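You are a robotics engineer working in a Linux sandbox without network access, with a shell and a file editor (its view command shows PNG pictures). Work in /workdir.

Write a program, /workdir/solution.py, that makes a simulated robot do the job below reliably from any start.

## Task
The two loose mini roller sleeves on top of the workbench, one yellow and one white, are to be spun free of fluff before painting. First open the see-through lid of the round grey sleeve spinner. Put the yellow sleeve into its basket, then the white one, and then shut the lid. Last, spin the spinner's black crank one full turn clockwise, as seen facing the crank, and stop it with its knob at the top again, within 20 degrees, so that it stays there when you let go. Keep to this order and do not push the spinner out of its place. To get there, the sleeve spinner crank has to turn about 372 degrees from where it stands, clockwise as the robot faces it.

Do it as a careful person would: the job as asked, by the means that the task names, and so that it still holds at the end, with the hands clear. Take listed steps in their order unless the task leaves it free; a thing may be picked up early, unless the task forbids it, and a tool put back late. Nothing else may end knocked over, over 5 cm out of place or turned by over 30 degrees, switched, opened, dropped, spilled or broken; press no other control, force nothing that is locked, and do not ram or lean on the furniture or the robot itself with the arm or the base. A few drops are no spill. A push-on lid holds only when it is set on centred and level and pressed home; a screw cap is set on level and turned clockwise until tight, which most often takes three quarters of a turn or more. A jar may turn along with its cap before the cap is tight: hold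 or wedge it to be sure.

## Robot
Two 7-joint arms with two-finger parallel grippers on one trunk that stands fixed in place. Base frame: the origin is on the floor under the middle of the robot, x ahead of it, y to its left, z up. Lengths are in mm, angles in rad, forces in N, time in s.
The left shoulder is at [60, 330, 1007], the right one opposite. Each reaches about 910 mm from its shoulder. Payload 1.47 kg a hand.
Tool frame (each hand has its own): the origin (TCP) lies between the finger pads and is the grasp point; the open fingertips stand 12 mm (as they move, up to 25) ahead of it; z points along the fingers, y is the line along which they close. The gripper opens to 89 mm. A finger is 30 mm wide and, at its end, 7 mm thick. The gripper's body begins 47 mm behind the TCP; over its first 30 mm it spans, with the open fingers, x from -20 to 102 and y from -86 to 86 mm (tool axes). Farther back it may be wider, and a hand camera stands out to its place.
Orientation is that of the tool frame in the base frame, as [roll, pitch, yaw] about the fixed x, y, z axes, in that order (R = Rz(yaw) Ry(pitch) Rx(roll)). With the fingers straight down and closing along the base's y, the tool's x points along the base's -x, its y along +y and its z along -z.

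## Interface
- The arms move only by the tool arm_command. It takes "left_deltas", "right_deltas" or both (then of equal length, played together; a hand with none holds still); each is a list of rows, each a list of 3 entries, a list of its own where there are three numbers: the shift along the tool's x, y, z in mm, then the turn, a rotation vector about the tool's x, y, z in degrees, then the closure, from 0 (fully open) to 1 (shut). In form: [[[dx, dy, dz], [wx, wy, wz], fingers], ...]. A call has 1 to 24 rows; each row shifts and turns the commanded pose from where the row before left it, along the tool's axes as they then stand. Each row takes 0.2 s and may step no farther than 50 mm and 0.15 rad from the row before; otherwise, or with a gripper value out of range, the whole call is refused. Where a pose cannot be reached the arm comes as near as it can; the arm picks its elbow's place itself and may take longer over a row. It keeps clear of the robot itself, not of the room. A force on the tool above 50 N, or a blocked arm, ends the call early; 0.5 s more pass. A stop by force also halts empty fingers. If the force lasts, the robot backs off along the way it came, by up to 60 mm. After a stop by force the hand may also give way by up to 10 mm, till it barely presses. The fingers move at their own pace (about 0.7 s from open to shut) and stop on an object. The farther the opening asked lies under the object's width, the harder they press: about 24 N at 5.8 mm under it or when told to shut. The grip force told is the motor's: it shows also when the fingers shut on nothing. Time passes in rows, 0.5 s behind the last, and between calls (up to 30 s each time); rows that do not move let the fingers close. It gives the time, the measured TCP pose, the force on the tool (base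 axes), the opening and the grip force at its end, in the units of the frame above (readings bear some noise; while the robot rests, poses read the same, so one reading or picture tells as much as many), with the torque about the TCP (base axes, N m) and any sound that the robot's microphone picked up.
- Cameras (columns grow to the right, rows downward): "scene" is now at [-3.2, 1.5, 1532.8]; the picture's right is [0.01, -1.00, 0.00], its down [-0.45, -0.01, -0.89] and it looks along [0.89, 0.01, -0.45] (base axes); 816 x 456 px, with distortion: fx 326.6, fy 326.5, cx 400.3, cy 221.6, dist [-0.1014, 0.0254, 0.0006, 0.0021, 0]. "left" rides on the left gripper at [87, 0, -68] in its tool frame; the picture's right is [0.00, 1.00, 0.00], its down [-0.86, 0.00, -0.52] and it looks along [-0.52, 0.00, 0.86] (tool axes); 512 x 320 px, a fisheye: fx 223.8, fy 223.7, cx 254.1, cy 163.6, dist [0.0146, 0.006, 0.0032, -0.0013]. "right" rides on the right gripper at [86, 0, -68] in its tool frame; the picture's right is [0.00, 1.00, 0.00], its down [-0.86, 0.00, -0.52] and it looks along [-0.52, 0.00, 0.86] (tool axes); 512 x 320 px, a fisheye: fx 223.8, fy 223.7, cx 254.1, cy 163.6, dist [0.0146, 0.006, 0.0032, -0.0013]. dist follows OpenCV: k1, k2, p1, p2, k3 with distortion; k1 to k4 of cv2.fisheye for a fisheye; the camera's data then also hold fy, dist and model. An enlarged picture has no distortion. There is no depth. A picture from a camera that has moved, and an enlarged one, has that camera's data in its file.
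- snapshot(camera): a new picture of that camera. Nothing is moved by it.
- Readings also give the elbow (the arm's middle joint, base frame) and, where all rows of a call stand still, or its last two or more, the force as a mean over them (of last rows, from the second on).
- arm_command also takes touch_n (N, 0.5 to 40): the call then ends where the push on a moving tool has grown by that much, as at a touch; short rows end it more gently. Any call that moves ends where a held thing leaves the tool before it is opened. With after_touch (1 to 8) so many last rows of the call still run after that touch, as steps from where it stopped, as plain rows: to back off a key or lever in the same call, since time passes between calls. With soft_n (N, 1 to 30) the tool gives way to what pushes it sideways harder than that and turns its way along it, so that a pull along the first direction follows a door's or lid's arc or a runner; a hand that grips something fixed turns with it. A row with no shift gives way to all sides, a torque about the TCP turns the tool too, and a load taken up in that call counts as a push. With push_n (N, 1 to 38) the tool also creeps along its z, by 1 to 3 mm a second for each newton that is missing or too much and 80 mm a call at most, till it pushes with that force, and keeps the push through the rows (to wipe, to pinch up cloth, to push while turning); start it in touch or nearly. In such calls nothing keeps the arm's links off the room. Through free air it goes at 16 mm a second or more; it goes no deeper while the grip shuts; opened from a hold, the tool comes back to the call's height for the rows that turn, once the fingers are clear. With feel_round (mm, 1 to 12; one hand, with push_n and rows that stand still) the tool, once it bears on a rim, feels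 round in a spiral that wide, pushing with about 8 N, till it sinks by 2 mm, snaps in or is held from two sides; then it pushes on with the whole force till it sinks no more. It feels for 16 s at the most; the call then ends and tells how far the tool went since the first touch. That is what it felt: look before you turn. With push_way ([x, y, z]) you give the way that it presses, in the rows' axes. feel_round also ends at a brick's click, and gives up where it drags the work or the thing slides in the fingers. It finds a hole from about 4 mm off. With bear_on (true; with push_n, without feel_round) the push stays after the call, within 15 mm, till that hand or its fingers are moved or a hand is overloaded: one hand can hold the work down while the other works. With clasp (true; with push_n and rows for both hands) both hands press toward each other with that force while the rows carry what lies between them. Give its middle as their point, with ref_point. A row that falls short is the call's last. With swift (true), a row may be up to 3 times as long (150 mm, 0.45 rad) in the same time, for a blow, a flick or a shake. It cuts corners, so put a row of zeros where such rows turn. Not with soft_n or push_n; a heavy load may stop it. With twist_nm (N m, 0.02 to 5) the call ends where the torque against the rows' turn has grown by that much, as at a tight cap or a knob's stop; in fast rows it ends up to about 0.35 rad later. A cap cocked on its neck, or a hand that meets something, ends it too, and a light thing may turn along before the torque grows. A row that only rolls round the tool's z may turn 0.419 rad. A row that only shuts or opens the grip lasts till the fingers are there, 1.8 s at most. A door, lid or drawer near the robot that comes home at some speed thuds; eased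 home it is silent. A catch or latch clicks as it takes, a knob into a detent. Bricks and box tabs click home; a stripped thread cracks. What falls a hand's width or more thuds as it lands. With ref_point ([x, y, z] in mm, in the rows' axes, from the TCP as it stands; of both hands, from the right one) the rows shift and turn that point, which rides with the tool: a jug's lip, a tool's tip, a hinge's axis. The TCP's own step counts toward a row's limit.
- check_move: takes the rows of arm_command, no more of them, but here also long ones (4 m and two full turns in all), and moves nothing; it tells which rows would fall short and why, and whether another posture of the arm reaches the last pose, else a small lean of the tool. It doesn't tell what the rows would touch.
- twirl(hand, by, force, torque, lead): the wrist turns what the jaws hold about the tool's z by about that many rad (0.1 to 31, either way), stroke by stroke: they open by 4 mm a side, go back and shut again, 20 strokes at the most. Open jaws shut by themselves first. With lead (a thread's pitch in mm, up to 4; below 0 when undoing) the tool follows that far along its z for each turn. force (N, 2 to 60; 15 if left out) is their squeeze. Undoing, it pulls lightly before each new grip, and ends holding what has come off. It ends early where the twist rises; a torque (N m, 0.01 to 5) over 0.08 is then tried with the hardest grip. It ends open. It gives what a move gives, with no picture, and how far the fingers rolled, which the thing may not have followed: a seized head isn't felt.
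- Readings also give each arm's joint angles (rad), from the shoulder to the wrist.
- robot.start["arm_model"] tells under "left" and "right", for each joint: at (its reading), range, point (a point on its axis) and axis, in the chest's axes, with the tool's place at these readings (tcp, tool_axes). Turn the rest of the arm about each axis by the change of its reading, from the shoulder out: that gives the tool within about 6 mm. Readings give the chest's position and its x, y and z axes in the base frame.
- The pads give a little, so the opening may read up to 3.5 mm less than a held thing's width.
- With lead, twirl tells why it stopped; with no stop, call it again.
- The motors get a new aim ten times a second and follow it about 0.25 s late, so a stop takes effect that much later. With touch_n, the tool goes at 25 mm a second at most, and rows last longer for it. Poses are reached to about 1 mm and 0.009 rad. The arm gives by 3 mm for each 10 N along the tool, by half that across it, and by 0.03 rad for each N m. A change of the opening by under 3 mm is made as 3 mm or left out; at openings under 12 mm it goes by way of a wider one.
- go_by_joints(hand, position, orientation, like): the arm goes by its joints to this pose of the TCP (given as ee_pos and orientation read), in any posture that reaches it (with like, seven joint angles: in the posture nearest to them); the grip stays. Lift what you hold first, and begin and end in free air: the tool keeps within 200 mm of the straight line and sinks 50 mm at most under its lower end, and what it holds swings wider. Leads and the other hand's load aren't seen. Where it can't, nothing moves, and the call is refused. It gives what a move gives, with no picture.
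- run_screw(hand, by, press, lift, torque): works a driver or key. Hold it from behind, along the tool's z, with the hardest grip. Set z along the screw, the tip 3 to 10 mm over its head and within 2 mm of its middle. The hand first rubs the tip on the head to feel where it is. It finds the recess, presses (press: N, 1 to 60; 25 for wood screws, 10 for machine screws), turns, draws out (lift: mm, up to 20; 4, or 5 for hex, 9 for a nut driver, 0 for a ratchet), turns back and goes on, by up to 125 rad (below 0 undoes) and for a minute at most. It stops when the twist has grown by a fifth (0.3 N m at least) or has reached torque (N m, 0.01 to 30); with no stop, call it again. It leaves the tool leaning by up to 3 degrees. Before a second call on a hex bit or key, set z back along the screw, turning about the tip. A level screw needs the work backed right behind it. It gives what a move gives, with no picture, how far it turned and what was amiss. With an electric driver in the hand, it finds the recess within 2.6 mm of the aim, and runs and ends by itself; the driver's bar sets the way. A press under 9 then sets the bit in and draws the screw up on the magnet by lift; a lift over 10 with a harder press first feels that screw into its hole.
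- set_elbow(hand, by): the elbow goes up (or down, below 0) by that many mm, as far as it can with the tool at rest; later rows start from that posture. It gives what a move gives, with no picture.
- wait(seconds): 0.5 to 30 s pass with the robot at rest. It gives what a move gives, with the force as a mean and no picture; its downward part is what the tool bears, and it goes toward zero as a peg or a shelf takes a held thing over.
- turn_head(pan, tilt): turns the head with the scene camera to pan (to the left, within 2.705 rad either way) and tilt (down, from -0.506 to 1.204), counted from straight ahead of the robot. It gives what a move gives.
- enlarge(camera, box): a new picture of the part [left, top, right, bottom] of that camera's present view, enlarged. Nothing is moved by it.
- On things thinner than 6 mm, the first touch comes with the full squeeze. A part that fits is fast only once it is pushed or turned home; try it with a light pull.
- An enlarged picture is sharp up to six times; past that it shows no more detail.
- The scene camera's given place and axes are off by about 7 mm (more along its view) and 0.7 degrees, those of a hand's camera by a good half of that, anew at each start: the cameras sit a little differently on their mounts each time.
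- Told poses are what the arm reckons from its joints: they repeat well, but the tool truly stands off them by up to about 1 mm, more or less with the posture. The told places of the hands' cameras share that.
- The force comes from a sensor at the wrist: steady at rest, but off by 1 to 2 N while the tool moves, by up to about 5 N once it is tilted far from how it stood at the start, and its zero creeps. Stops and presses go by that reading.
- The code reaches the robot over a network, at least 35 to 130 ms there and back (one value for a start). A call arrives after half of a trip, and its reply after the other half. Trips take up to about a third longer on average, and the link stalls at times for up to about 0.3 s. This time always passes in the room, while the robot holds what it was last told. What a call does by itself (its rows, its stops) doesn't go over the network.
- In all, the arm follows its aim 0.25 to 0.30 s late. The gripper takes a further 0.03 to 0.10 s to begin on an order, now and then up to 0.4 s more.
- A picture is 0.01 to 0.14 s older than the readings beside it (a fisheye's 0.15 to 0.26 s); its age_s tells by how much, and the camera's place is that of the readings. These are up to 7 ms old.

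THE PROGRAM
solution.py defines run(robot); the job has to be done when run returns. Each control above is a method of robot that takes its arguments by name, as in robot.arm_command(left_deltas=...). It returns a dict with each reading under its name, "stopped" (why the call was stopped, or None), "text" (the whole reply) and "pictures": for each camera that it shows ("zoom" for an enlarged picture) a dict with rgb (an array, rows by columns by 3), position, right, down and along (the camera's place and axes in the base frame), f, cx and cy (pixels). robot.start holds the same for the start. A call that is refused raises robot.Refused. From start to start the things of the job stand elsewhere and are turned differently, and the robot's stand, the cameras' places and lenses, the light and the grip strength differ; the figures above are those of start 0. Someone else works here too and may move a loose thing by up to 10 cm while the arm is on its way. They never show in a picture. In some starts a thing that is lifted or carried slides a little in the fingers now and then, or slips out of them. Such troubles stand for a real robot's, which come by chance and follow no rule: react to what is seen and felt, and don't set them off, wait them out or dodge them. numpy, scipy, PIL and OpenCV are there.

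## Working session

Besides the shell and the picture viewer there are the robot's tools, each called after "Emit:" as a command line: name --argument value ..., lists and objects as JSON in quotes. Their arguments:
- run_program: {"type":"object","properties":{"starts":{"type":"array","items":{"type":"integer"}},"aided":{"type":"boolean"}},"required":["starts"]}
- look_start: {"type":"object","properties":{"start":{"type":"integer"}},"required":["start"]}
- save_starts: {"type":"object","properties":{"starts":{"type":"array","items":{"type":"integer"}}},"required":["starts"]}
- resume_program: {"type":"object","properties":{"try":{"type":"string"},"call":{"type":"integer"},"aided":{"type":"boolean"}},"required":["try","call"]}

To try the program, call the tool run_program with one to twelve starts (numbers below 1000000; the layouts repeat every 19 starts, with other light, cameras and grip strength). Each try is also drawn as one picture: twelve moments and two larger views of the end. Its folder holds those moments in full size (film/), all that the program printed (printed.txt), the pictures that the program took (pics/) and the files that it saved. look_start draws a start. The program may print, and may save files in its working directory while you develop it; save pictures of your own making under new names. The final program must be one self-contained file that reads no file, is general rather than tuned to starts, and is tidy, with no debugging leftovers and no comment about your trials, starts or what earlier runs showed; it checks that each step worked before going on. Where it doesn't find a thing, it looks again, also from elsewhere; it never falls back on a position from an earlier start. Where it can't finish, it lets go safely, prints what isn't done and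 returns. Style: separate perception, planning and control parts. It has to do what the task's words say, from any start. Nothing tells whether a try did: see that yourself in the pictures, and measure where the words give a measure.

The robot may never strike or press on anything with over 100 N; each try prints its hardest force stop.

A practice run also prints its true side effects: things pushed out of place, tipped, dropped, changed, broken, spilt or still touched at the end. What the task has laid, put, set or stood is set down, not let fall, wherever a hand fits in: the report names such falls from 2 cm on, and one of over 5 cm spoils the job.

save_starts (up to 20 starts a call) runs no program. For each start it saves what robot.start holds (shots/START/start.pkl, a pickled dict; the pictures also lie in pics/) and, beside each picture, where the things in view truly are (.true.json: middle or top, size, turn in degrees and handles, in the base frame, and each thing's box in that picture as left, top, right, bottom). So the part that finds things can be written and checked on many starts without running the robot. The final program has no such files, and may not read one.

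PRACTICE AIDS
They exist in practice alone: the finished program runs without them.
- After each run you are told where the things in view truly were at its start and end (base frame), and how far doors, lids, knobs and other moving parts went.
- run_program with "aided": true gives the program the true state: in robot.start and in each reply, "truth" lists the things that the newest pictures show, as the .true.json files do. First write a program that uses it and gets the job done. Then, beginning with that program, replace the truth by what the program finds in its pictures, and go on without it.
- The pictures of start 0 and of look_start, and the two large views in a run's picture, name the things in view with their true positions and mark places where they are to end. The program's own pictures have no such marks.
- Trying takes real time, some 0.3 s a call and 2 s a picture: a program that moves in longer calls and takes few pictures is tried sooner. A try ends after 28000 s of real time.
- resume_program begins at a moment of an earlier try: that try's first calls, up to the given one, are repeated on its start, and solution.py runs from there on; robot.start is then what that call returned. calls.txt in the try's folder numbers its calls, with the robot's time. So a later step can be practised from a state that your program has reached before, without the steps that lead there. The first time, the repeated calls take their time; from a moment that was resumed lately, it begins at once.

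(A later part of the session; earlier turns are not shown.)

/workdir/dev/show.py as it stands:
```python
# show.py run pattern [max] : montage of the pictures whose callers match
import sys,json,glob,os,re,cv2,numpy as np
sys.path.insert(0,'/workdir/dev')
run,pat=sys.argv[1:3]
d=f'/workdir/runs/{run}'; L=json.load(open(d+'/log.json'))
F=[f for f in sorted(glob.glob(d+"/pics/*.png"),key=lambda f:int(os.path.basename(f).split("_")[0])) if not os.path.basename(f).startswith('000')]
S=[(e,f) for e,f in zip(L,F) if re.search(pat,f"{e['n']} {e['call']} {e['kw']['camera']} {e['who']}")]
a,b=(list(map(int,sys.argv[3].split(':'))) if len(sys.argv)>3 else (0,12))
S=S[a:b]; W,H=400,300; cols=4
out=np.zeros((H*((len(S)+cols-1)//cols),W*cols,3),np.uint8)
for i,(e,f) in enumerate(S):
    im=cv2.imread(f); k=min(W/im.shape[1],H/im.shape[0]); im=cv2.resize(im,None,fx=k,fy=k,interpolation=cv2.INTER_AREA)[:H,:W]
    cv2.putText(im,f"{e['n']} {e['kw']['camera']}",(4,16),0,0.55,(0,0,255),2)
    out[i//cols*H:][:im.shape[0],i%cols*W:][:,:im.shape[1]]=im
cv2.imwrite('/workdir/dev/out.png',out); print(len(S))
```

```bash
cd /workdir; grep -E "FIT.*white|standing_sleeve \['white|NOTE|sleeve_on_bench \[" runs/029_start53/log.txt | grep -v " t=" | cut -c1-150; echo; grep -E "^PLAN|NOTE|REFUSED|ARRIVED" runs/029_start52/log.txt | cut -c1-175 | sed -n 13,60p; python3 dev/show.py 029_start53 'enlarge scene.*standing_sleeve' 0:16
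```

```text
   FIT scene white [769.32 134.99 924.99] [0. 0. 1.] 1.1
   FIT scene white [815.97 140.93 924.99] [0. 0. 1.] 0.64
   FIT scene white [816.29 143.4  924.99] [0. 0. 1.] 0.65
  = standing_sleeve ['white'] Sleeve(centre=array([769.32, 134.99, 924.99]), axis=array([0., 0., 1.]))
   FIT scene white [767.37 144.45 930.02] [0. 0. 1.] 0.97
   FIT scene white [805.65 152.5  930.02] [0. 0. 1.] 0.59
   FIT scene white [ 868.8  -393.87  930.02] [0. 0. 1.] 0.36
  = standing_sleeve ['white'] None
   FIT scene white [767.42 144.44 930.02] [0. 0. 1.] 0.97
   FIT scene white [805.65 152.49 930.02] [0. 0. 1.] 0.59
   FIT scene white [ 829.25 -302.    930.02] [0. 0. 1.] 0.11
  = standing_sleeve ['white'] None
   FIT scene white [767.44 144.38 930.02] [0. 0. 1.] 0.99
   FIT scene white [805.61 152.51 930.02] [0. 0. 1.] 0.59
   FIT scene white [738.32 139.81 930.02] [0. 0. 1.] 0.98
  = standing_sleeve ['white'] None
   FIT scene white [767.36 144.45 930.02] [0. 0. 1.] 0.99
   FIT scene white [805.69 152.52 930.02] [0. 0. 1.] 0.59
   FIT scene white [ 829.25 -302.    930.02] [0. 0. 1.] 0.1
  = standing_sleeve ['white'] None
   FIT right white [917.   154.89 898.02] [-0.17  0.99  0.  ] 0.54
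   FIT right white [758.86 141.56 898.02] [0.96 0.29 0.  ] 0.46
   FIT right white [760.95 143.82 930.02] [0. 0. 1.] 1.5
  = sleeve_on_bench ['white'] Sleeve(centre=array([760.95, 143.82, 930.02]), axis=array([0., 0., 1.]))
NOTE search ('white',)
   FIT left white [762.03 144.23 930.02] [0. 0. 1.] 1.57
   FIT left white [762.38 143.76 930.02] [0. 0. 1.] 1.55
   FIT left white [763.17 143.58 930.02] [0. 0. 1.] 1.56
   FIT scene white [730.51 163.36 930.02] [0. 0. 1.] 1.33
  = standing_sleeve ['white'] Sleeve(centre=array([730.51, 163.36, 930.02]), axis=array([0., 0., 1.]))
   FIT right white [918.3  147.69 898.02] [-0.17  0.99  0.  ] 0.62
   FIT right white [731.05 164.3  898.02] [0.97 0.25 0.  ] 0.45
   FIT right white [732.89 164.17 930.02] [0. 0. 1.] 1.55
  = sleeve_on_bench ['white'] Sleeve(centre=array([732.89, 164.17, 930.02]), axis=array([0., 0., 1.]))
NOTE search ('white',)
   FIT left white [733.76 164.21 930.02] [0. 0. 1.] 1.6
   FIT left white [734.42 164.08 930.02] [0. 0. 1.] 1.6
   FIT left white [735.07 164.15 930.02] [0. 0. 1.] 1.55
NOTE calls 326 t 463.9 cpu 51

PLAN right 0.43 [8. 8.] [ 1.19  0.05 -0.27  2.13 -1.87  1.16  0.68] [ 0.97 -0.46 -0.78  1.86 -1.18  0.29  1.  ]
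ARRIVED dq=0.10 balls=2
PLAN right 1.01 (35, array([0.72, 0.7 , 0.  ]), 70.0, array([592.2 , 184.73, 930.67]), array([0., 0., 1.])) [ 0.73  0.27  0.05  1.71 -0.02  0.54  0.02] [ 0.74  0.53  0.04  1.5
ARRIVED dq=0.00 balls=1
PLAN right 0.64 (array([ 665., -142.,  978.]), array([20.,  0.,  0.]), 1) [-1.73 -0.48  1.59  1.36  0.72  1.18 -0.41] [-1.39 -0.48  1.45  1.87  0.8   0.81 -0.56]
ARRIVED dq=0.00 balls=1
PLAN left 0.64 (45, array([ 1.  , -0.08, -0.  ]), 70.0, array([879.5 , 262.16, 930.67]), array([0., 0., 1.])) [ 0.34  0.48 -0.29  1.59  0.32  0.32 -0.22] [ 0.25  0.8  -0.24  1
ARRIVED dq=0.03 balls=4
PLAN left 0.39 (array([541., 149., 881.]), array([-21.,   0.,   0.]), 0) [ 1.52 -0.74 -1.05  2.41 -1.29  0.62  0.9 ] [ 1.4  -0.7  -1.06  2.55 -1.44  0.48  1.03]
ARRIVED dq=0.03 balls=11
PLAN left 0.25 None [ 0.33 -0.62  0.41  2.31 -0.61  0.96  1.25] 
ARRIVED dq=0.02 balls=6
NOTE search ('white',)
PLAN right 1.65 (10, array([0.71, 0.7 , 0.  ]), 70.0, array([541.49, 148.05, 930.67]), array([0., 0., 1.])) [ 0.8   0.57 -0.04  1.01  0.02  1.38 -0.01] [ 0.81  0.61 -0.04  1.2
ARRIVED dq=0.07 balls=8
PLAN right 1.17 (array([ 613., -162.,  978.]), array([25.,  0., 20.]), 13) [ 1.46 -0.28 -0.99  1.6  -0.25  1.17  0.02] [ 1.22  0.42 -1.23  1.41  0.47  1.42 -0.42]
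ARRIVED dq=0.05 balls=9
PLAN right 0.38 [8. 8.] [ 1.12 -0.81 -0.63  2.   -1.42  0.64  1.05] [ 1.34  0.22 -0.63  1.96 -1.9   0.94  0.72]
ARRIVED dq=0.04 balls=11
PLAN right 0.39 [ 34. -24.   0.  30.] [ 1.26 -0.37 -0.11  2.38 -1.06  1.35 -0.88] [ 1.03 -0.1  -0.2   2.54 -1.38  0.95  2.28]
ARRIVED dq=0.08 balls=10
PLAN left 0.78 [ 26. -12.   0.  30.] [ 0.98  0.09  0.23  2.3  -1.65  0.87  2.27] [ 0.92  0.09  0.13  2.11 -1.58  0.74 -0.59]
ARRIVED dq=0.10 balls=3
NOTE calls 348 t 481.8 cpu 54
16
```

View /workdir/dev/out.png

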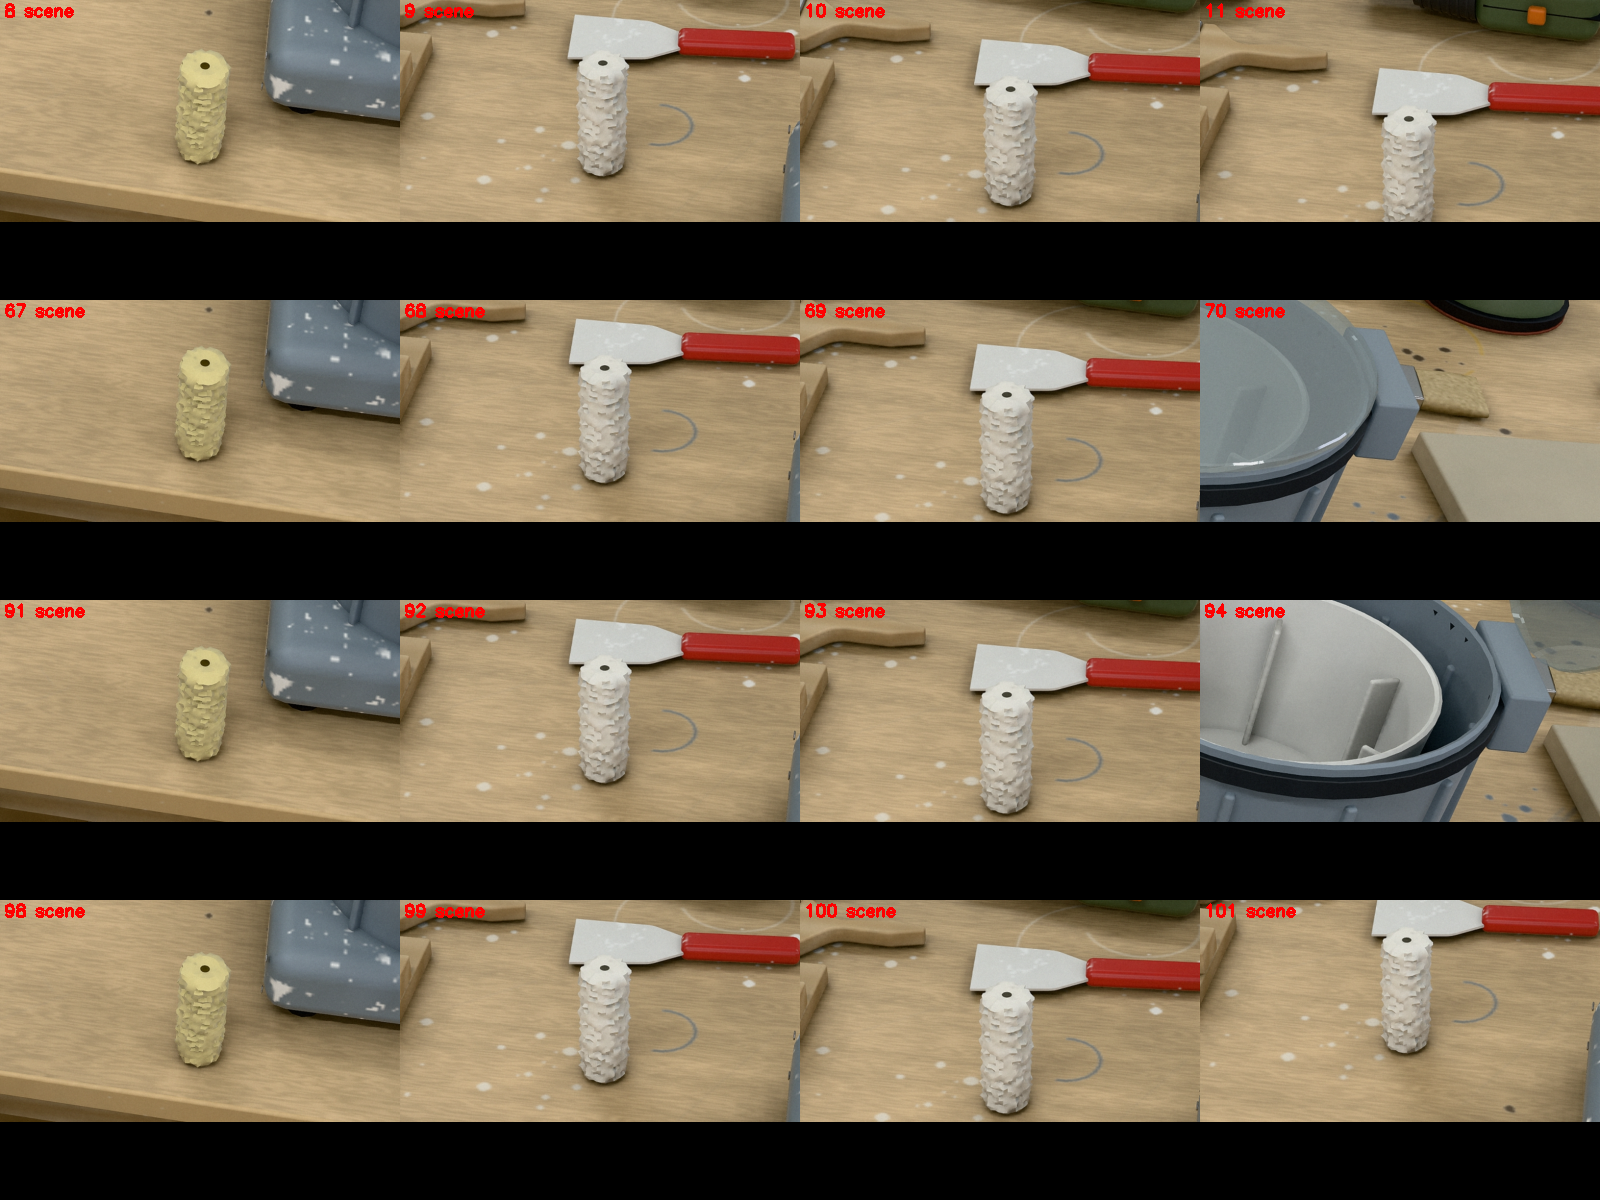

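```bash
cd /workdir && wc -l src/*.py && cat dev/build.sh && cat src/00_common.py src/20_see.py
```

```text
  164 src/00_common.py
  622 src/20_see.py
  674 src/30_plan.py
  108 src/40_control.py
  343 src/50_job.py
 1911 total
#!/bin/bash
# build.sh stub|dev|final
cd /workdir
join() { for f in "$@"; do cat $f; printf '\n\n'; done; }
case $1 in
 stub) join src/00_common.py dev/stub.py src/30_plan.py src/40_control.py src/50_job.py dev/hooks.py > solution.py;;
 dev) join src/*.py dev/hooks.py > solution.py;;
 final) join src/*.py | python3 -c "import sys; sys.stdout.write(sys.stdin.read().rstrip()+'\n')" > solution.py;;
esac
python3 -c "import ast; ast.parse(open('solution.py').read())" && wc -l solution.py
"""Loads two roller sleeves into a hand-cranked spinner, shuts it and turns its crank once.

Parts: shapes of the things, perception, planning, control, and the job that ties them together.
Lengths are in mm and angles in rad; places are in the robot's base frame unless said otherwise.
"""
from collections import namedtuple
from contextlib import suppress
from dataclasses import dataclass, replace
from functools import cached_property, partial
from itertools import islice, product
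from math import ceil, cos, pi, radians, sin

import cv2
import numpy as np
from scipy.ndimage import map_coordinates
from scipy.spatial import ConvexHull
from scipy.spatial.transform import Rotation

SIDES = ("left", "right")
COLOURS = ("yellow", "white")
X, Y, Z = np.eye(3)


class Trouble(Exception):
    """A step did not work."""


def other_side(side):
    return SIDES[1 - SIDES.index(side)]


def unit(v):
    v = np.asarray(v, float)
    return v / np.maximum(np.linalg.norm(v, axis=-1, keepdims=True), 1e-9)


def turn(axis, angle):
    return Rotation.from_rotvec(np.asarray(axis, float) * angle).as_matrix()


def turn_between(a, b):
    """The rotation vector, in the axes a, that takes them to the axes b."""
    return Rotation.from_matrix(a.T @ b).as_rotvec()


def axes_from(z, x):
    """Axes with the given z and with their x as near to the given one as can be."""
    z = unit(z)
    x = unit(x - z * (z @ x))
    return np.column_stack([x, np.cross(z, x), z])


def level(heading):
    """Horizontal unit vectors of the given headings."""
    heading = np.asarray(heading, float)
    return np.stack([np.cos(heading), np.sin(heading), 0 * heading], -1)


def heading_of(v):
    return float(np.arctan2(v[1], v[0]))


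def wrap(angle):
    return (angle + pi) % (2 * pi) - pi


def slab_distance(*excesses):
    """Distance to a body, from how far a point lies beyond each of its pairs of faces."""
    return np.sqrt(sum(np.maximum(e, 0) ** 2 for e in excesses)) + np.minimum(np.maximum.reduce(excesses), 0)


def box_distance(points, low, high):
    return slab_distance(*np.moveaxis(np.maximum(low - points, points - high), -1, 0))


def rod_distance(points, centre, axis, radius, half):
    offset = points - centre
    along = offset @ axis
    across = np.sqrt(np.maximum(np.einsum("...k,...k", offset, offset) - along ** 2, 0))
    return slab_distance(across - radius, np.abs(along) - half)


# ======================================================================================================
# Shapes of the things
# ======================================================================================================
# The spinner's own frame lies on the bench under the basket's axis. Seen facing the crank, its x points
# away and its y to the left. The crank's angle counts clockwise from the top.

USUAL_BENCH_HEIGHT = 880.0
BASE_LOW, BASE_HIGH, BASE_ROUNDING = np.array([-130.0, -139.7, 6.7]), np.array([130.0, 150.0, 75.4]), 21.0
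DRUM_RADIUS, DRUM_INSIDE, DRUM_TOP = 117.0, 112.0, 228.0
BAND_RADIUS, BAND_LOW, BAND_HIGH = 123.6, 207.8, 220.1
BASKET_RADIUS, BASKET_INSIDE, BASKET_TOP, BASKET_FLOOR = 94.8, 90.0, 207.4, 97.0
RIB_INSIDE, RIB_TOP = 68.0, 190.0
HINGE = np.array([0.0, -130.0, 235.0])
HINGE_LOW, HINGE_HIGH = np.array([-39.4, -139.6, 191.0]), np.array([39.4, -120.0, 227.3])
LID_RADIUS, LID_TOP, LID_OPEN = 121.0, 236.0, radians(97)
TAB_LOW, TAB_HIGH = np.array([-24.0, 110.0, 229.3]), np.array([24.0, 154.5, 240.7])
CRANK_AXIS, CRANK_RADIUS, CRANK_FRONT = np.array([0.0, 20.0, 75.3]), 54.8, -146.0
KNOB_ROOT, KNOB_END, KNOB_RADIUS, KNOB_BEVEL = -145.0, -200.0, 10.8, 3.0
SLEEVE_RADIUS, SLEEVE_HALF, HOLE_RADIUS = 18.0, 50.0, 3.3

FULL_OPENING = 88.8
FINGER_HALF_WIDTH, FINGER_THICKNESS = 15.0, 7.0
CAMERA_PLACE, CAMERA_PITCH = np.array([87.0, 0.0, -68.0]), radians(31.2)


def fingertip_reach(opening):
    """How far the fingertips stand ahead of the TCP at an opening."""
    return np.interp(opening, [20, 36, 50, 60, 70, 80, 89], [24.5, 24.0, 22.5, 20.5, 18.2, 15.2, 12.0])


def knob_place(crank, x):
    """The point of the knob's axis at the given x, in the spinner's frame."""
    return CRANK_AXIS + np.array([x, -CRANK_RADIUS * sin(crank), CRANK_RADIUS * cos(crank)])


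def swing_with_lid(points, lid):
    """Points of the shut lid, in the spinner's frame, once it has opened by an angle."""
    return (points - HINGE) @ turn(X, lid).T + HINGE


@dataclass(frozen=True)
class Spinner:
    origin: np.ndarray
    yaw: float
    crank: float = 0.0
    lid: float = 0.0

    @property
    def axes(self):
        return turn(Z, self.yaw)

    @property
    def bench(self):
        return self.origin[2]

    def to_base(self, points):
        return np.asarray(points, float) @ self.axes.T + self.origin

    def to_own(self, points):
        return (points - self.origin) @ self.axes


@dataclass(frozen=True)
class Sleeve:
    centre: np.ndarray
    axis: np.ndarray

    @property
    def upright(self):
        return abs(self.axis[2]) > 0.9

    def out_of(self, origin, axes):
        """From the frame with this origin and these axes to the base frame."""
        return Sleeve(origin + axes @ self.centre, axes @ self.axis)

    def into(self, origin, axes):
        return Sleeve((self.centre - origin) @ axes, self.axis @ axes)


Waypoint = namedtuple("Waypoint", "place axes opening")


# ======================================================================================================
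# Perception: pictures
# ======================================================================================================

DARKEST, BRIGHTEST = 10, 265  # a picture's values are raised, so that those of black have a logarithm


def ramp(values, low, high):
    return np.clip((values - low) / (high - low), 0, 1)


def tones(rgb):
    """Lightness, blueness and greenness. A colour cast or a shadow only shifts them."""
    red, green, blue = np.moveaxis(np.log(rgb), -1, 0)
    return (red + green + blue) / 3, blue - red, green - 0.7 * red - 0.3 * blue


def commonest(colours):
    shades = np.transpose(tones(colours)) / [0.25, 0.04, 0.01]
    alike = np.linalg.norm(shades[:, None] - shades, axis=2) < 1
    return np.median(colours[alike[alike.sum(1).argmax()]], axis=0)


def without_glare(rgb, bench_colour):
    """Colours in which the bench is (1, 1, 1). A channel that has run over is told from the ones that have not."""
    red, green, blue = np.moveaxis(np.log(rgb / np.float32(bench_colour)), -1, 0)
    red_over, green_over, _ = np.moveaxis(ramp(rgb, BRIGHTEST - 8, BRIGHTEST - 2), -1, 0)
    green += green_over * np.maximum(blue - green - np.interp(blue - green, [0.09, 0.15], [-0.07, 0.2]), 0)
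    red += red_over * np.maximum(green - red - np.interp(blue - green, [-0.06, -0.02, 0.2], [0.07, -0.01, 0.11]), 0)
    return np.exp(np.stack([red, green, blue], -1))


def cue_maps(rgb):
    """From colours in which the bench is (1, 1, 1): how much each pixel looks like each material."""
    light, blue, green = tones(rgb)
    lit, pale = ramp(light, -1.3, -0.9), rgb.mean(-1)
    return {"black": 1 - pale, "hole": 1 - pale, "pale": pale, "blue": rgb[..., 2] - rgb[..., 0],
            "dark": ramp(light, -0.7, -1.2),
            "grey": lit * ramp(blue, 0.15, 0.4) * ramp(blue, 0.85, 0.65) * ramp(green, 0.015, 0.04),
            "yellow": lit * ramp(green - 0.05 * blue + 0.05 * np.minimum(light, 0), 0.015, 0.05) * ramp(blue, 0.25, 0.12),
            "white": ramp(light, -0.9, -0.5) * ramp(blue, 0.06, 0.22) * ramp(green - 0.12 * blue, 0.005, -0.008),
            "wood": ramp(light, -0.5, -0.35) * ramp(np.abs(blue), 0.14, 0.08) * ramp(np.abs(green), 0.03, 0.015)}


@dataclass(frozen=True)
class View:
    camera: str
    place: np.ndarray
    axes: np.ndarray
    lens: dict
    rgb: np.ndarray
    blinkers: tuple = ()
    cues: dict = None

    @classmethod
    def of(cls, camera, picture, blinkers=()):
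        right, down, along = (np.array(picture[key], float) for key in ("right", "down", "along"))
        rgb = cv2.GaussianBlur(np.asarray(picture["rgb"], np.float32), (0, 0), 0.8) + DARKEST
        return cls(camera, np.array(picture["position"], float), axes_from(along, right), picture, rgb, blinkers)

    def remounted(self, error):
        """The view with its camera shifted and turned, in the camera's own axes."""
        return replace(self, place=self.place + self.axes @ error[:3], axes=self.axes @ turn(error[3:], 1))

    def balanced(self, bench_colour):
        return replace(self, cues=cue_maps(without_glare(self.rgb, bench_colour)))

    def project(self, points):
        x, y, z = np.moveaxis((points - self.place) @ self.axes, -1, 0)
        across, k = np.hypot(x, y) + 1e-9, self.lens.get("dist")
        if self.lens.get("model") == "fisheye":
            angle = np.arctan2(across, z)
            radius = angle * np.polyval([*k[::-1], 1], angle ** 2)
        else:
            radius = across / np.maximum(z, 1e-3)
            if k is not None:
                radius = radius * np.polyval([k[1], k[0], 1], radius ** 2)
        scale = self.lens["f"] * radius / across
        return np.stack([self.lens["cx"] + scale * x, self.lens["cy"] + scale * y], -1)

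    def shows(self, points):
        pixels = self.project(points)
        within = (pixels > 3).all(-1) & (pixels < np.array(self.rgb.shape[1::-1]) - 4).all(-1)
        return within & (unit(points - self.place) @ self.axes[:, 2] > 0.46)

    def sees(self, points, screens=()):
        """Which of a list of points are in the picture, and hidden neither by the hand nor by the screens."""
        seen = self.shows(points)
        for screen in (*self.blinkers, *screens):
            seen[seen] = np.isinf(screen.entry(self.place, points[seen]))
        return seen

    def read(self, image, points):
        """The values of an image at the places where points appear."""
        columns, rows = np.moveaxis(self.project(points), -1, 0)
        return map_coordinates(image, [rows, columns], order=1, mode="nearest")

    def pixel_size(self, points):
        return np.linalg.norm(points - self.place, axis=-1) / self.lens["f"]

    def box_around(self, target, radius):
        """The part of the picture that holds a ball."""
        sight = axes_from(target - self.place, self.axes[:, 0])
        pixels = self.project(target + radius * level(np.arange(8) * pi / 4) @ sight.T)
        size = self.rgb.shape[1::-1]
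        low = np.clip(pixels.min(0), 0, np.subtract(size, 24))
        return [int(v) for v in (*low, *np.clip(pixels.max(0), low + 24, size))]

    def colours(self, points):
        return np.transpose([self.read(self.rgb[..., channel], points) for channel in range(3)])


# ======================================================================================================
# Perception: laying the outlines of solids on a picture
# ======================================================================================================

LEAST_STEP = {"black": 0.07, "hole": 0.2, "pale": 0.04, "blue": 0.07, "yellow": 0.25, "white": 0.25}


@dataclass
class Solid:
    """A convex body. Its cue is greater inside its outline than outside; with none it only hides things."""
    corners: np.ndarray
    name: str = ""
    cue: str = None
    hollow: bool = False

    @cached_property
    def faces(self):
        return ConvexHull(self.corners).equations

    def entry(self, eye, points):
        """Where the rays from an eye to points enter, as a share of their length; infinite if they miss."""
        height, rate = self.faces[:, :3] @ eye + self.faces[:, 3], (points - eye) @ self.faces[:, :3].T + 1e-12
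        enter = np.where(rate < 0, -height / rate, 0).max(1)
        return np.where(enter < np.where(rate > 0, -height / rate, np.inf).min(1), enter, np.inf)


def block(low, high, rounding=0.0):
    corners = np.array(list(product(*zip(np.add(low, rounding), np.subtract(high, rounding)))))
    if not rounding:
        return corners
    octant = unit(list(product(range(3), repeat=3))[1:]) * rounding
    return np.concatenate([corner + octant * np.sign(corner - corners.mean(0)) for corner in corners])


def rod(centre, axis, radius, half, sides=24):
    ring = level(np.arange(sides) * 2 * pi / sides) @ axes_from(axis, X if abs(axis[0]) < 0.9 else Y).T * radius
    return np.concatenate([centre + ring + axis * end for end in (-half, half)])


def hand_solids(pose, load=None):
    """The fingers, their links and their load, which hide things from their hand's camera."""
    tip, gap = fingertip_reach(pose.opening), pose.opening / 2
    finger = block([-16, gap - 1, tip - 45], [16, gap + 12, tip + 1])
    link = np.r_[block([-16, gap, tip - 45], [16, gap + 18, tip - 32]), block([-16, 5, -60], [16, 65, -50])]
    bodies = [block([-25, -70, -130], [25, 70, -45]), finger, link, finger * [1, -1, 1], link * [1, -1, 1]]
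    if load:
        bodies.append(rod(load.centre, load.axis, SLEEVE_RADIUS + 5, SLEEVE_HALF + 10))
    return tuple(Solid(pose.place + body @ pose.axes.T) for body in bodies)


def trace(view, corners):
    """Points along the outline of a convex body, as blends of its corners, and the outward way at each."""
    offsets = corners - view.place
    sight = axes_from(offsets.mean(0), view.axes[:, 0])
    flat = offsets @ sight
    flat = flat[:, :2] / np.maximum(flat[:, 2:], 1)
    loop = cv2.convexHull(np.float32(flat), returnPoints=False)[:, 0]
    ends = np.r_[loop, loop[0]]
    lengths = np.r_[0, np.cumsum(np.linalg.norm(np.diff(flat[ends], axis=0), axis=1))]
    count = int(np.clip(lengths[-1] * np.linalg.norm(offsets.mean(0)) / 5, 20, 120))
    side, share = np.divmod(np.interp((np.arange(count) + 0.5) / count * lengths[-1], lengths, range(len(ends))), 1)
    first, second = (np.eye(len(corners))[ends[side.astype(int) + step]] for step in (0, 1))
    outward = unit(np.cross(second @ offsets, first @ offsets))
    return first + share[:, None] * (second - first), outward


def contrast(view, corners, cue, margin=3.0):
    """How much greater a cue is just inside an outline than just outside it."""
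    blend, outward = trace(view, corners)
    points = blend @ corners
    inside, outside = (view.read(view.cues[cue], points + outward * way) for way in (-margin, margin))
    return np.mean((inside - outside) * view.sees(points))


class Edges:
    """The edges in a picture that lie along the visible outline of one solid among others."""
< truncated lines 370-521 >
...median(read(blue, 1.9, 215, 0), axis=1, keepdims=True)
    score = ramp(np.minimum(below, above) - band, 0, 0.6).mean(1) + ramp(np.abs(bluer - 0.5), 0.3, 0.1).mean(1)
    return origins[peaks(score, origins, 60, count)]


def with_likely_crank(view, spinner):
    choices = [replace(spinner, crank=crank) for crank in np.radians(np.arange(-180, 180, 3))]
    return max(choices, key=lambda s: contrast(view, knob_corners(s), "dark", 4))


def with_likely_lid(view, spinner):
    choices = [replace(spinner, lid=lid) for lid in np.radians(np.arange(0, 105, 1.0))]
    return max(choices, key=lambda s: contrast(view, tab_corners(s), "grey"))


def with_likely_yaw(view, origin):
    """The spinner at an origin, turned so that its base, its hinge and its knob fit best."""
    def score(spinner):
        still = sum(contrast(view, spinner.to_base(part.corners), "grey", 8) for part in SPINNER_PARTS[:2])
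        return still + max(contrast(view, knob_corners(replace(spinner, crank=crank)), "dark", 7)
                           for crank in np.arange(12) * pi / 6)

    facing = heading_of(origin - view.place)
    return max((Spinner(origin, facing + yaw) for yaw in np.radians(np.arange(-90, 91, 4))), key=score)


def agreement(hits, *names):
    """The share of the named outlines' visible points that lie on edges, but less where only few are visible."""
    flags = np.concatenate([hits[name] for name in names or hits])
    return flags.sum() / max(len(flags), 8)


def fit_spinner(view, spinner, spread, reaches):
    change, hits = fit_outlines(lambda c: ([view], spinner_solids(changed_spinner(spinner, c))), spread, reaches)
    return changed_spinner(spinner, change), hits[0]


def search_spinner(view, origins):
    """The spinner and the bench's colour, or None."""
    for origin in likely_drums(view, origins):
        colour = bench_colour([view], origin)
        view = view.balanced(colour)
        spinner = with_likely_yaw(view, origin)
        spinner, _ = fit_spinner(view, spinner, [30, 30, 15, 0.15, 0, 0], (20, 14, 10, 7))
        spinner = with_likely_lid(view, with_likely_crank(view, spinner))
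        spinner, hits = fit_spinner(view, spinner, [30, 30, 15, 0.1, 0.1, 0.02], (7, 5))
        if min(agreement(hits, name) for name in ("band", "base", "knob")) > 0.5:
            return spinner, colour
    return None


# ======================================================================================================
# Perception: the sleeves
# ======================================================================================================

LEAST_MERIT = {"yellow": 0.68, "white": 0.75}
UPRIGHT, LYING = np.array([Z]), level(np.arange(12) * pi / 12)
LEANING = np.array([level(way * pi / 12) * cos(rise) + Z * sin(rise) for way, rise in product(range(24), (0.5, 0.8))])


def sleeve_solids(sleeve, colour, eye):
    """A sleeve and the hole in the end of it that faces an eye."""
    end = sleeve.axis * np.sign(sleeve.axis @ (eye - sleeve.centre))
    return [Solid(rod(sleeve.centre, end, SLEEVE_RADIUS, SLEEVE_HALF), "sleeve", colour),
            Solid(rod(sleeve.centre + end * (SLEEVE_HALF + 0.3), end, HOLE_RADIUS, 0.1), "hole", "hole")]


def changed_sleeve(sleeve, change):
    return Sleeve(sleeve.centre + change[:3], turn(change[3:], 1) @ sleeve.axis)


def resting(feet, axes):
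    """The centres and axes of the sleeves that rest over each of the feet with each of the axes."""
    heights = SLEEVE_HALF * axes[:, 2] + SLEEVE_RADIUS * np.hypot(*axes.T[:2])
    return (feet[:, None] + Z * heights[:, None]).reshape(-1, 3), np.tile(axes, (len(feet), 1))


def likely_sleeves(view, cue, feet, axes, count=3):
    """The resting sleeves that fit a view from afar best."""
    centres, axes = resting(feet, axes)
    keep = view.shows(centres) & (view.read(view.cues[cue], centres + 8 * view.axes[:, 0]) > 0.3)
    centres, axes = centres[keep], axes[keep]
    sight = unit(centres - view.place)
    beside = unit(np.cross(axes, sight))
    beyond = np.cross(sight, beside) * (SLEEVE_RADIUS * np.abs((axes * sight).sum(1, keepdims=True)) + 8)

    def read(spots):
        points = centres[:, None] + np.array(list(spots)) @ np.stack([axes, beside, beyond], 1)
        return view.read(view.cues[cue], points).mean(1)

    along = np.linspace(-42, 42, 5)
    past_ends = [(SLEEVE_HALF * end, aside, end) for end, aside in product((-1, 1), (-9, 0, 9))]
    score = read(product(along, (-10, 10), [0])) - read([*product(along, (-27, 27), [0]), *past_ends])
    return [Sleeve(centres[index], axes[index]) for index in peaks(score, centres, 35, count) if score[index] > 0.2]


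def fit_sleeve(view, cue, sleeve, screens):
    """The sleeve, at rest on what bears it, as it fits a close view best, and how well; below 1 it is none."""
    def picture_it(change):
        return [view], sleeve_solids(changed_sleeve(sleeve, change), cue, view.place) + screens

    change, (hits,) = fit_outlines(picture_it, [20, 20, 0, 0, 0, 0 if sleeve.upright else 0.3], (12, 8, 5, 4, 3))
    sleeve = changed_sleeve(sleeve, change)
    corners = rod(sleeve.centre, sleeve.axis, SLEEVE_RADIUS, SLEEVE_HALF)
    merit = (agreement(hits, "sleeve") + contrast(view, corners, cue, 4)) / 2 + 0.2 * (agreement(hits, "hole") > 0.7)
    return sleeve, merit / LEAST_MERIT[cue]


def standing_in_basket(view, floor):
    """Centres and axes of upright sleeves, with how clearly each shows its hole and how yellow it is."""
    centres, axes = resting(grid(floor, BASKET_INSIDE - 8, 1.5), UPRIGHT)
    hole, rim = (centres[:, None] + Z * SLEEVE_HALF + level(np.arange(12) * pi / 6) * radius for radius in (1, 7))
    light = np.log(view.cues["pale"])
    depth = view.read(light, rim).min(1) - view.read(light, hole).max(1)
    return centres, axes, depth / 1.1, view.read(view.cues["yellow"], rim).mean(1)


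def fallen_in_basket(view, floor):
    """The same for sleeves that lie or lean. They show by their rough sides and by the shade along these."""
    centres, axes = resting(grid(floor, 60, 4), np.r_[LYING, LEANING])
    sight = unit(centres - view.place)
    reach = np.maximum(*(np.hypot(*(centres + axes * end - floor).T[:2]) for end in (-SLEEVE_HALF, SLEEVE_HALF)))
    keep = (reach < BASKET_INSIDE) & (np.abs((axes * sight).sum(1)) < 0.8)
    centres, axes, beside = centres[keep], axes[keep], unit(np.cross(axes, sight))[keep]
    pixel = view.pixel_size(floor)
    light = cv2.GaussianBlur(np.log(view.rgb[..., 0]), (0, 0), 0.5 / pixel)
    speckle = np.log(np.maximum(cv2.cornerMinEigenVal(light, int(6 / pixel)), 1e-12))
    rough = ramp(speckle - np.percentile(view.read(speckle, grid(floor, 60, 4)), 25), 0.6, 2.4)

    def read(image, *offsets):
        spines = centres[:, None] + axes[:, None] * np.linspace(-40, 40, 9)[:, None]
        return np.array([view.read(image, spines + beside[:, None] * offset) for offset in offsets])

    def shade(side):
        step = read(light, 8 * side, 12 * side).mean(0) - read(light, 18 * side, 21 * side, 24 * side).min(0)
        return ramp(step, 0.02, 0.2).mean(1)

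    merit = read(rough, -11, -4, 4, 11).mean((0, 2)) * np.minimum(shade(-1), shade(1)) ** 2
    return centres, axes, merit / 0.47, read(view.cues["yellow"], -11, 0, 11).mean((0, 2))


def find_in_basket(view, colour, floor):
    """The sleeve of a colour that a view into the basket shows most clearly, and how clearly; below 1 it is none."""
    finds = zip(standing_in_basket(view, floor), fallen_in_basket(view, floor))
    centres, axes, merit, yellowness = map(np.concatenate, finds)
    merit = merit * (yellowness > 0.75 if colour == "yellow" else yellowness < 0.4)
    return Sleeve(centres[merit.argmax()], axes[merit.argmax()]), merit.max()


# ======================================================================================================
# Perception: the robot's eyes
# ======================================================================================================

CAMERAS = ("scene", *SIDES)
MOUNT_SPREAD = np.array([[4, 4, 8, 0.007, 0.007, 0.005], *[[3.5, 3.5, 4.5, 0.007, 0.007, 0.005]] * 2])
HEAD_POSES = [(pan, tilt) for tilt in (0.55, 0.85) for pan in (0.0, 0.7, -0.7, 1.4, -1.4)]


def bench_spots(spinner):
    spots = grid(spinner.origin, 800, 6)
    return spots[box_distance(spinner.to_own(spots) + Z * 40, BASE_LOW, BASE_HIGH) > 8]


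class Eyes:
    """Takes pictures and finds the things in them. It learns how each camera sits and how it renders the bench."""

    def __init__(self, robot):
        self.robot = robot
        self.mounts = dict.fromkeys(CAMERAS, np.zeros(6))
        self.bench_colours = {}  # in enlarged pictures, whose exposure is steady
        self.overview = None

    def corrected(self, view):
        return view.remounted(self.mounts[view.camera]).balanced(self.bench_colours.get(view.camera, 200.0))

    def look(self, arm=None):
        """The view of an arm's camera, or of the scene camera."""
        camera = arm.side if arm else "scene"
        self.robot.wait(seconds=0.5)  # pictures lag behind the motion
        picture = self.robot.snapshot(camera=camera)["pictures"][camera]
        return self.corrected(View.of(camera, picture, hand_solids(arm.pose, arm.load) if arm else ()))

    def enlarge(self, view, target, radius):
        picture = self.robot.enlarge(camera=view.camera, box=view.box_around(target, radius))["pictures"]["zoom"]
        return self.corrected(View.of(view.camera, picture, view.blinkers))

    def close_view(self, spinner, arm=None):
        return self.enlarge(self.look(arm), spinner.origin + Z * 110, 230)

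    def find_spinner(self, bench=USUAL_BENCH_HEIGHT):
        """Searches the bench with the scene camera, and turns the head if need be."""
        for pose in (None, *HEAD_POSES):
            if pose:
                self.robot.turn_head(pan=pose[0], tilt=pose[1])
            view = self.look()
            found = search_spinner(view, grid(Z * bench, 1200, 8))
            if found:
                spinner, colour = found
                if not view.shows(spinner.to_base(block([-210, -200, 0], [130, 160, 520]))).all():
                    way = unit(spinner.origin + Z * 150 - view.place)
                    self.robot.turn_head(pan=heading_of(way), tilt=float(np.clip(-np.arcsin(way[2]), 0, 1.1)))
                    view = self.look()
                    colour = bench_colour([view], spinner.origin)
                self.bench_colours.setdefault("scene", colour)
                self.overview = view.balanced(colour)
                return spinner
        raise Trouble("the spinner is nowhere to be seen")

    def calibrate(self, views, spinner):
        """Fits the spinner and the cameras' mounts to views from several sides."""
        for camera in {view.camera for view in views}:
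            self.bench_colours[camera] = bench_colour([v for v in views if v.camera == camera], spinner.origin)
        views = [view.balanced(self.bench_colours[view.camera]) for view in views]

        def mounts(change):
            return dict(zip(CAMERAS, change[6:].reshape(-1, 6)))

        def picture_it(change):
            return ([view.remounted(mounts(change)[view.camera]) for view in views],
                    spinner_solids(changed_spinner(spinner, change)))

        spread = np.r_[30, 30, 30, 0.1, 0.2, 0.02, MOUNT_SPREAD.ravel()]
        change, hits = fit_outlines(picture_it, spread, (24, 18, 12, 8, 5, 3, 3))
        if min(map(agreement, hits)) < 0.7:
            raise Trouble("the views of the spinner do not agree")
        self.mounts = {camera: self.mounts[camera] + error for camera, error in mounts(change).items()}
        return changed_spinner(spinner, change)

    def track_spinner(self, known):
        """The spinner as the scene camera shows it now. Its known place, which is more exact, holds till it moves."""
        found = self.find_spinner(known.bench)
        view = self.enlarge(self.overview, found.origin + Z * 230, 340)
        found = replace(found, origin=np.r_[found.origin[:2], known.bench])
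        found = with_likely_lid(view, with_likely_crank(view, found))
        found, _ = fit_spinner(view, found, [5, 5, 0, 0.03, 0.15, 0.03], (7, 4, 3))
        return found if stands_apart(found, known, 4) else replace(known, crank=found.crank, lid=found.lid)

    def spinner_in_place(self, arm, known):
        found, hits = fit_spinner(self.look(arm), known, [8, 8, 0, 0.04, 0.1, 0.02], (12, 8, 5, 3))
        return agreement(hits) > 0.55 and not stands_apart(found, known, 15)

    def best_sleeve(self, view, cue, guesses, screens):
        """Looks closely at each guess, and gives the one that is surest to be a sleeve, or None."""
        best = (None, 1.0)
        for guess in guesses:
            fit = fit_sleeve(self.enlarge(view, guess.centre, 85), cue, guess, screens)
            best = max(best, fit, key=lambda pair: pair[1])
            if best[1] > 1.25:
                break
        return best[0]

    def standing_sleeve(self, colour, spinner):
        """A sleeve that stands on the bench in the last overview, or None."""
        guesses = likely_sleeves(self.overview, colour, bench_spots(spinner), UPRIGHT)
        return self.best_sleeve(self.overview, colour, guesses, screens_of(spinner))

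    def places_to_search(self, colour, spinner):
        """Where the last overview shows something like a lying sleeve."""
        return [guess.centre for guess in likely_sleeves(self.overview, colour, bench_spots(spinner), LYING)]

    def sleeve_on_bench(self, arm, colour, spinner, target):
        view, spots = self.look(arm), bench_spots(spinner)
        part, spots = self.enlarge(view, target, 330), spots[np.linalg.norm(spots - target, axis=1) < 400]
        spots = spots[part.sees(spots + Z * SLEEVE_RADIUS)]
        guesses = [guess for axes in (LYING, UPRIGHT) for guess in likely_sleeves(part, colour, spots, axes, 2)]
        return self.best_sleeve(view, colour, guesses, screens_of(spinner))

    def sleeve_in_basket(self, arm, colour, spinner):
        floor = spinner.origin + Z * BASKET_FLOOR
        sleeve, merit = find_in_basket(self.enlarge(self.look(arm), floor + Z * SLEEVE_HALF, 120), colour, floor)
        return sleeve if merit > 1 else None

    def sleeve_ahead(self, arm, colour, expected, spinner):
        """A sleeve that is about where it is expected, seen from close by, or None."""
        view = self.enlarge(self.look(arm), expected.centre, 80)
        sleeve, merit = fit_sleeve(view, colour, expected, screens_of(spinner))
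        return sleeve if merit > 0.82 and np.linalg.norm(sleeve.centre - expected.centre) < 14 else None

    def bare_spots(self, spots):
        """The spots round which the last overview shows nothing but the bench."""
        patches = spots[:, None] + grid(np.zeros(3), 60, 10)
        bare = self.overview.read(self.overview.cues["wood"], patches) * self.overview.shows(patches)
        return spots[bare.mean(1) > 0.8]
```

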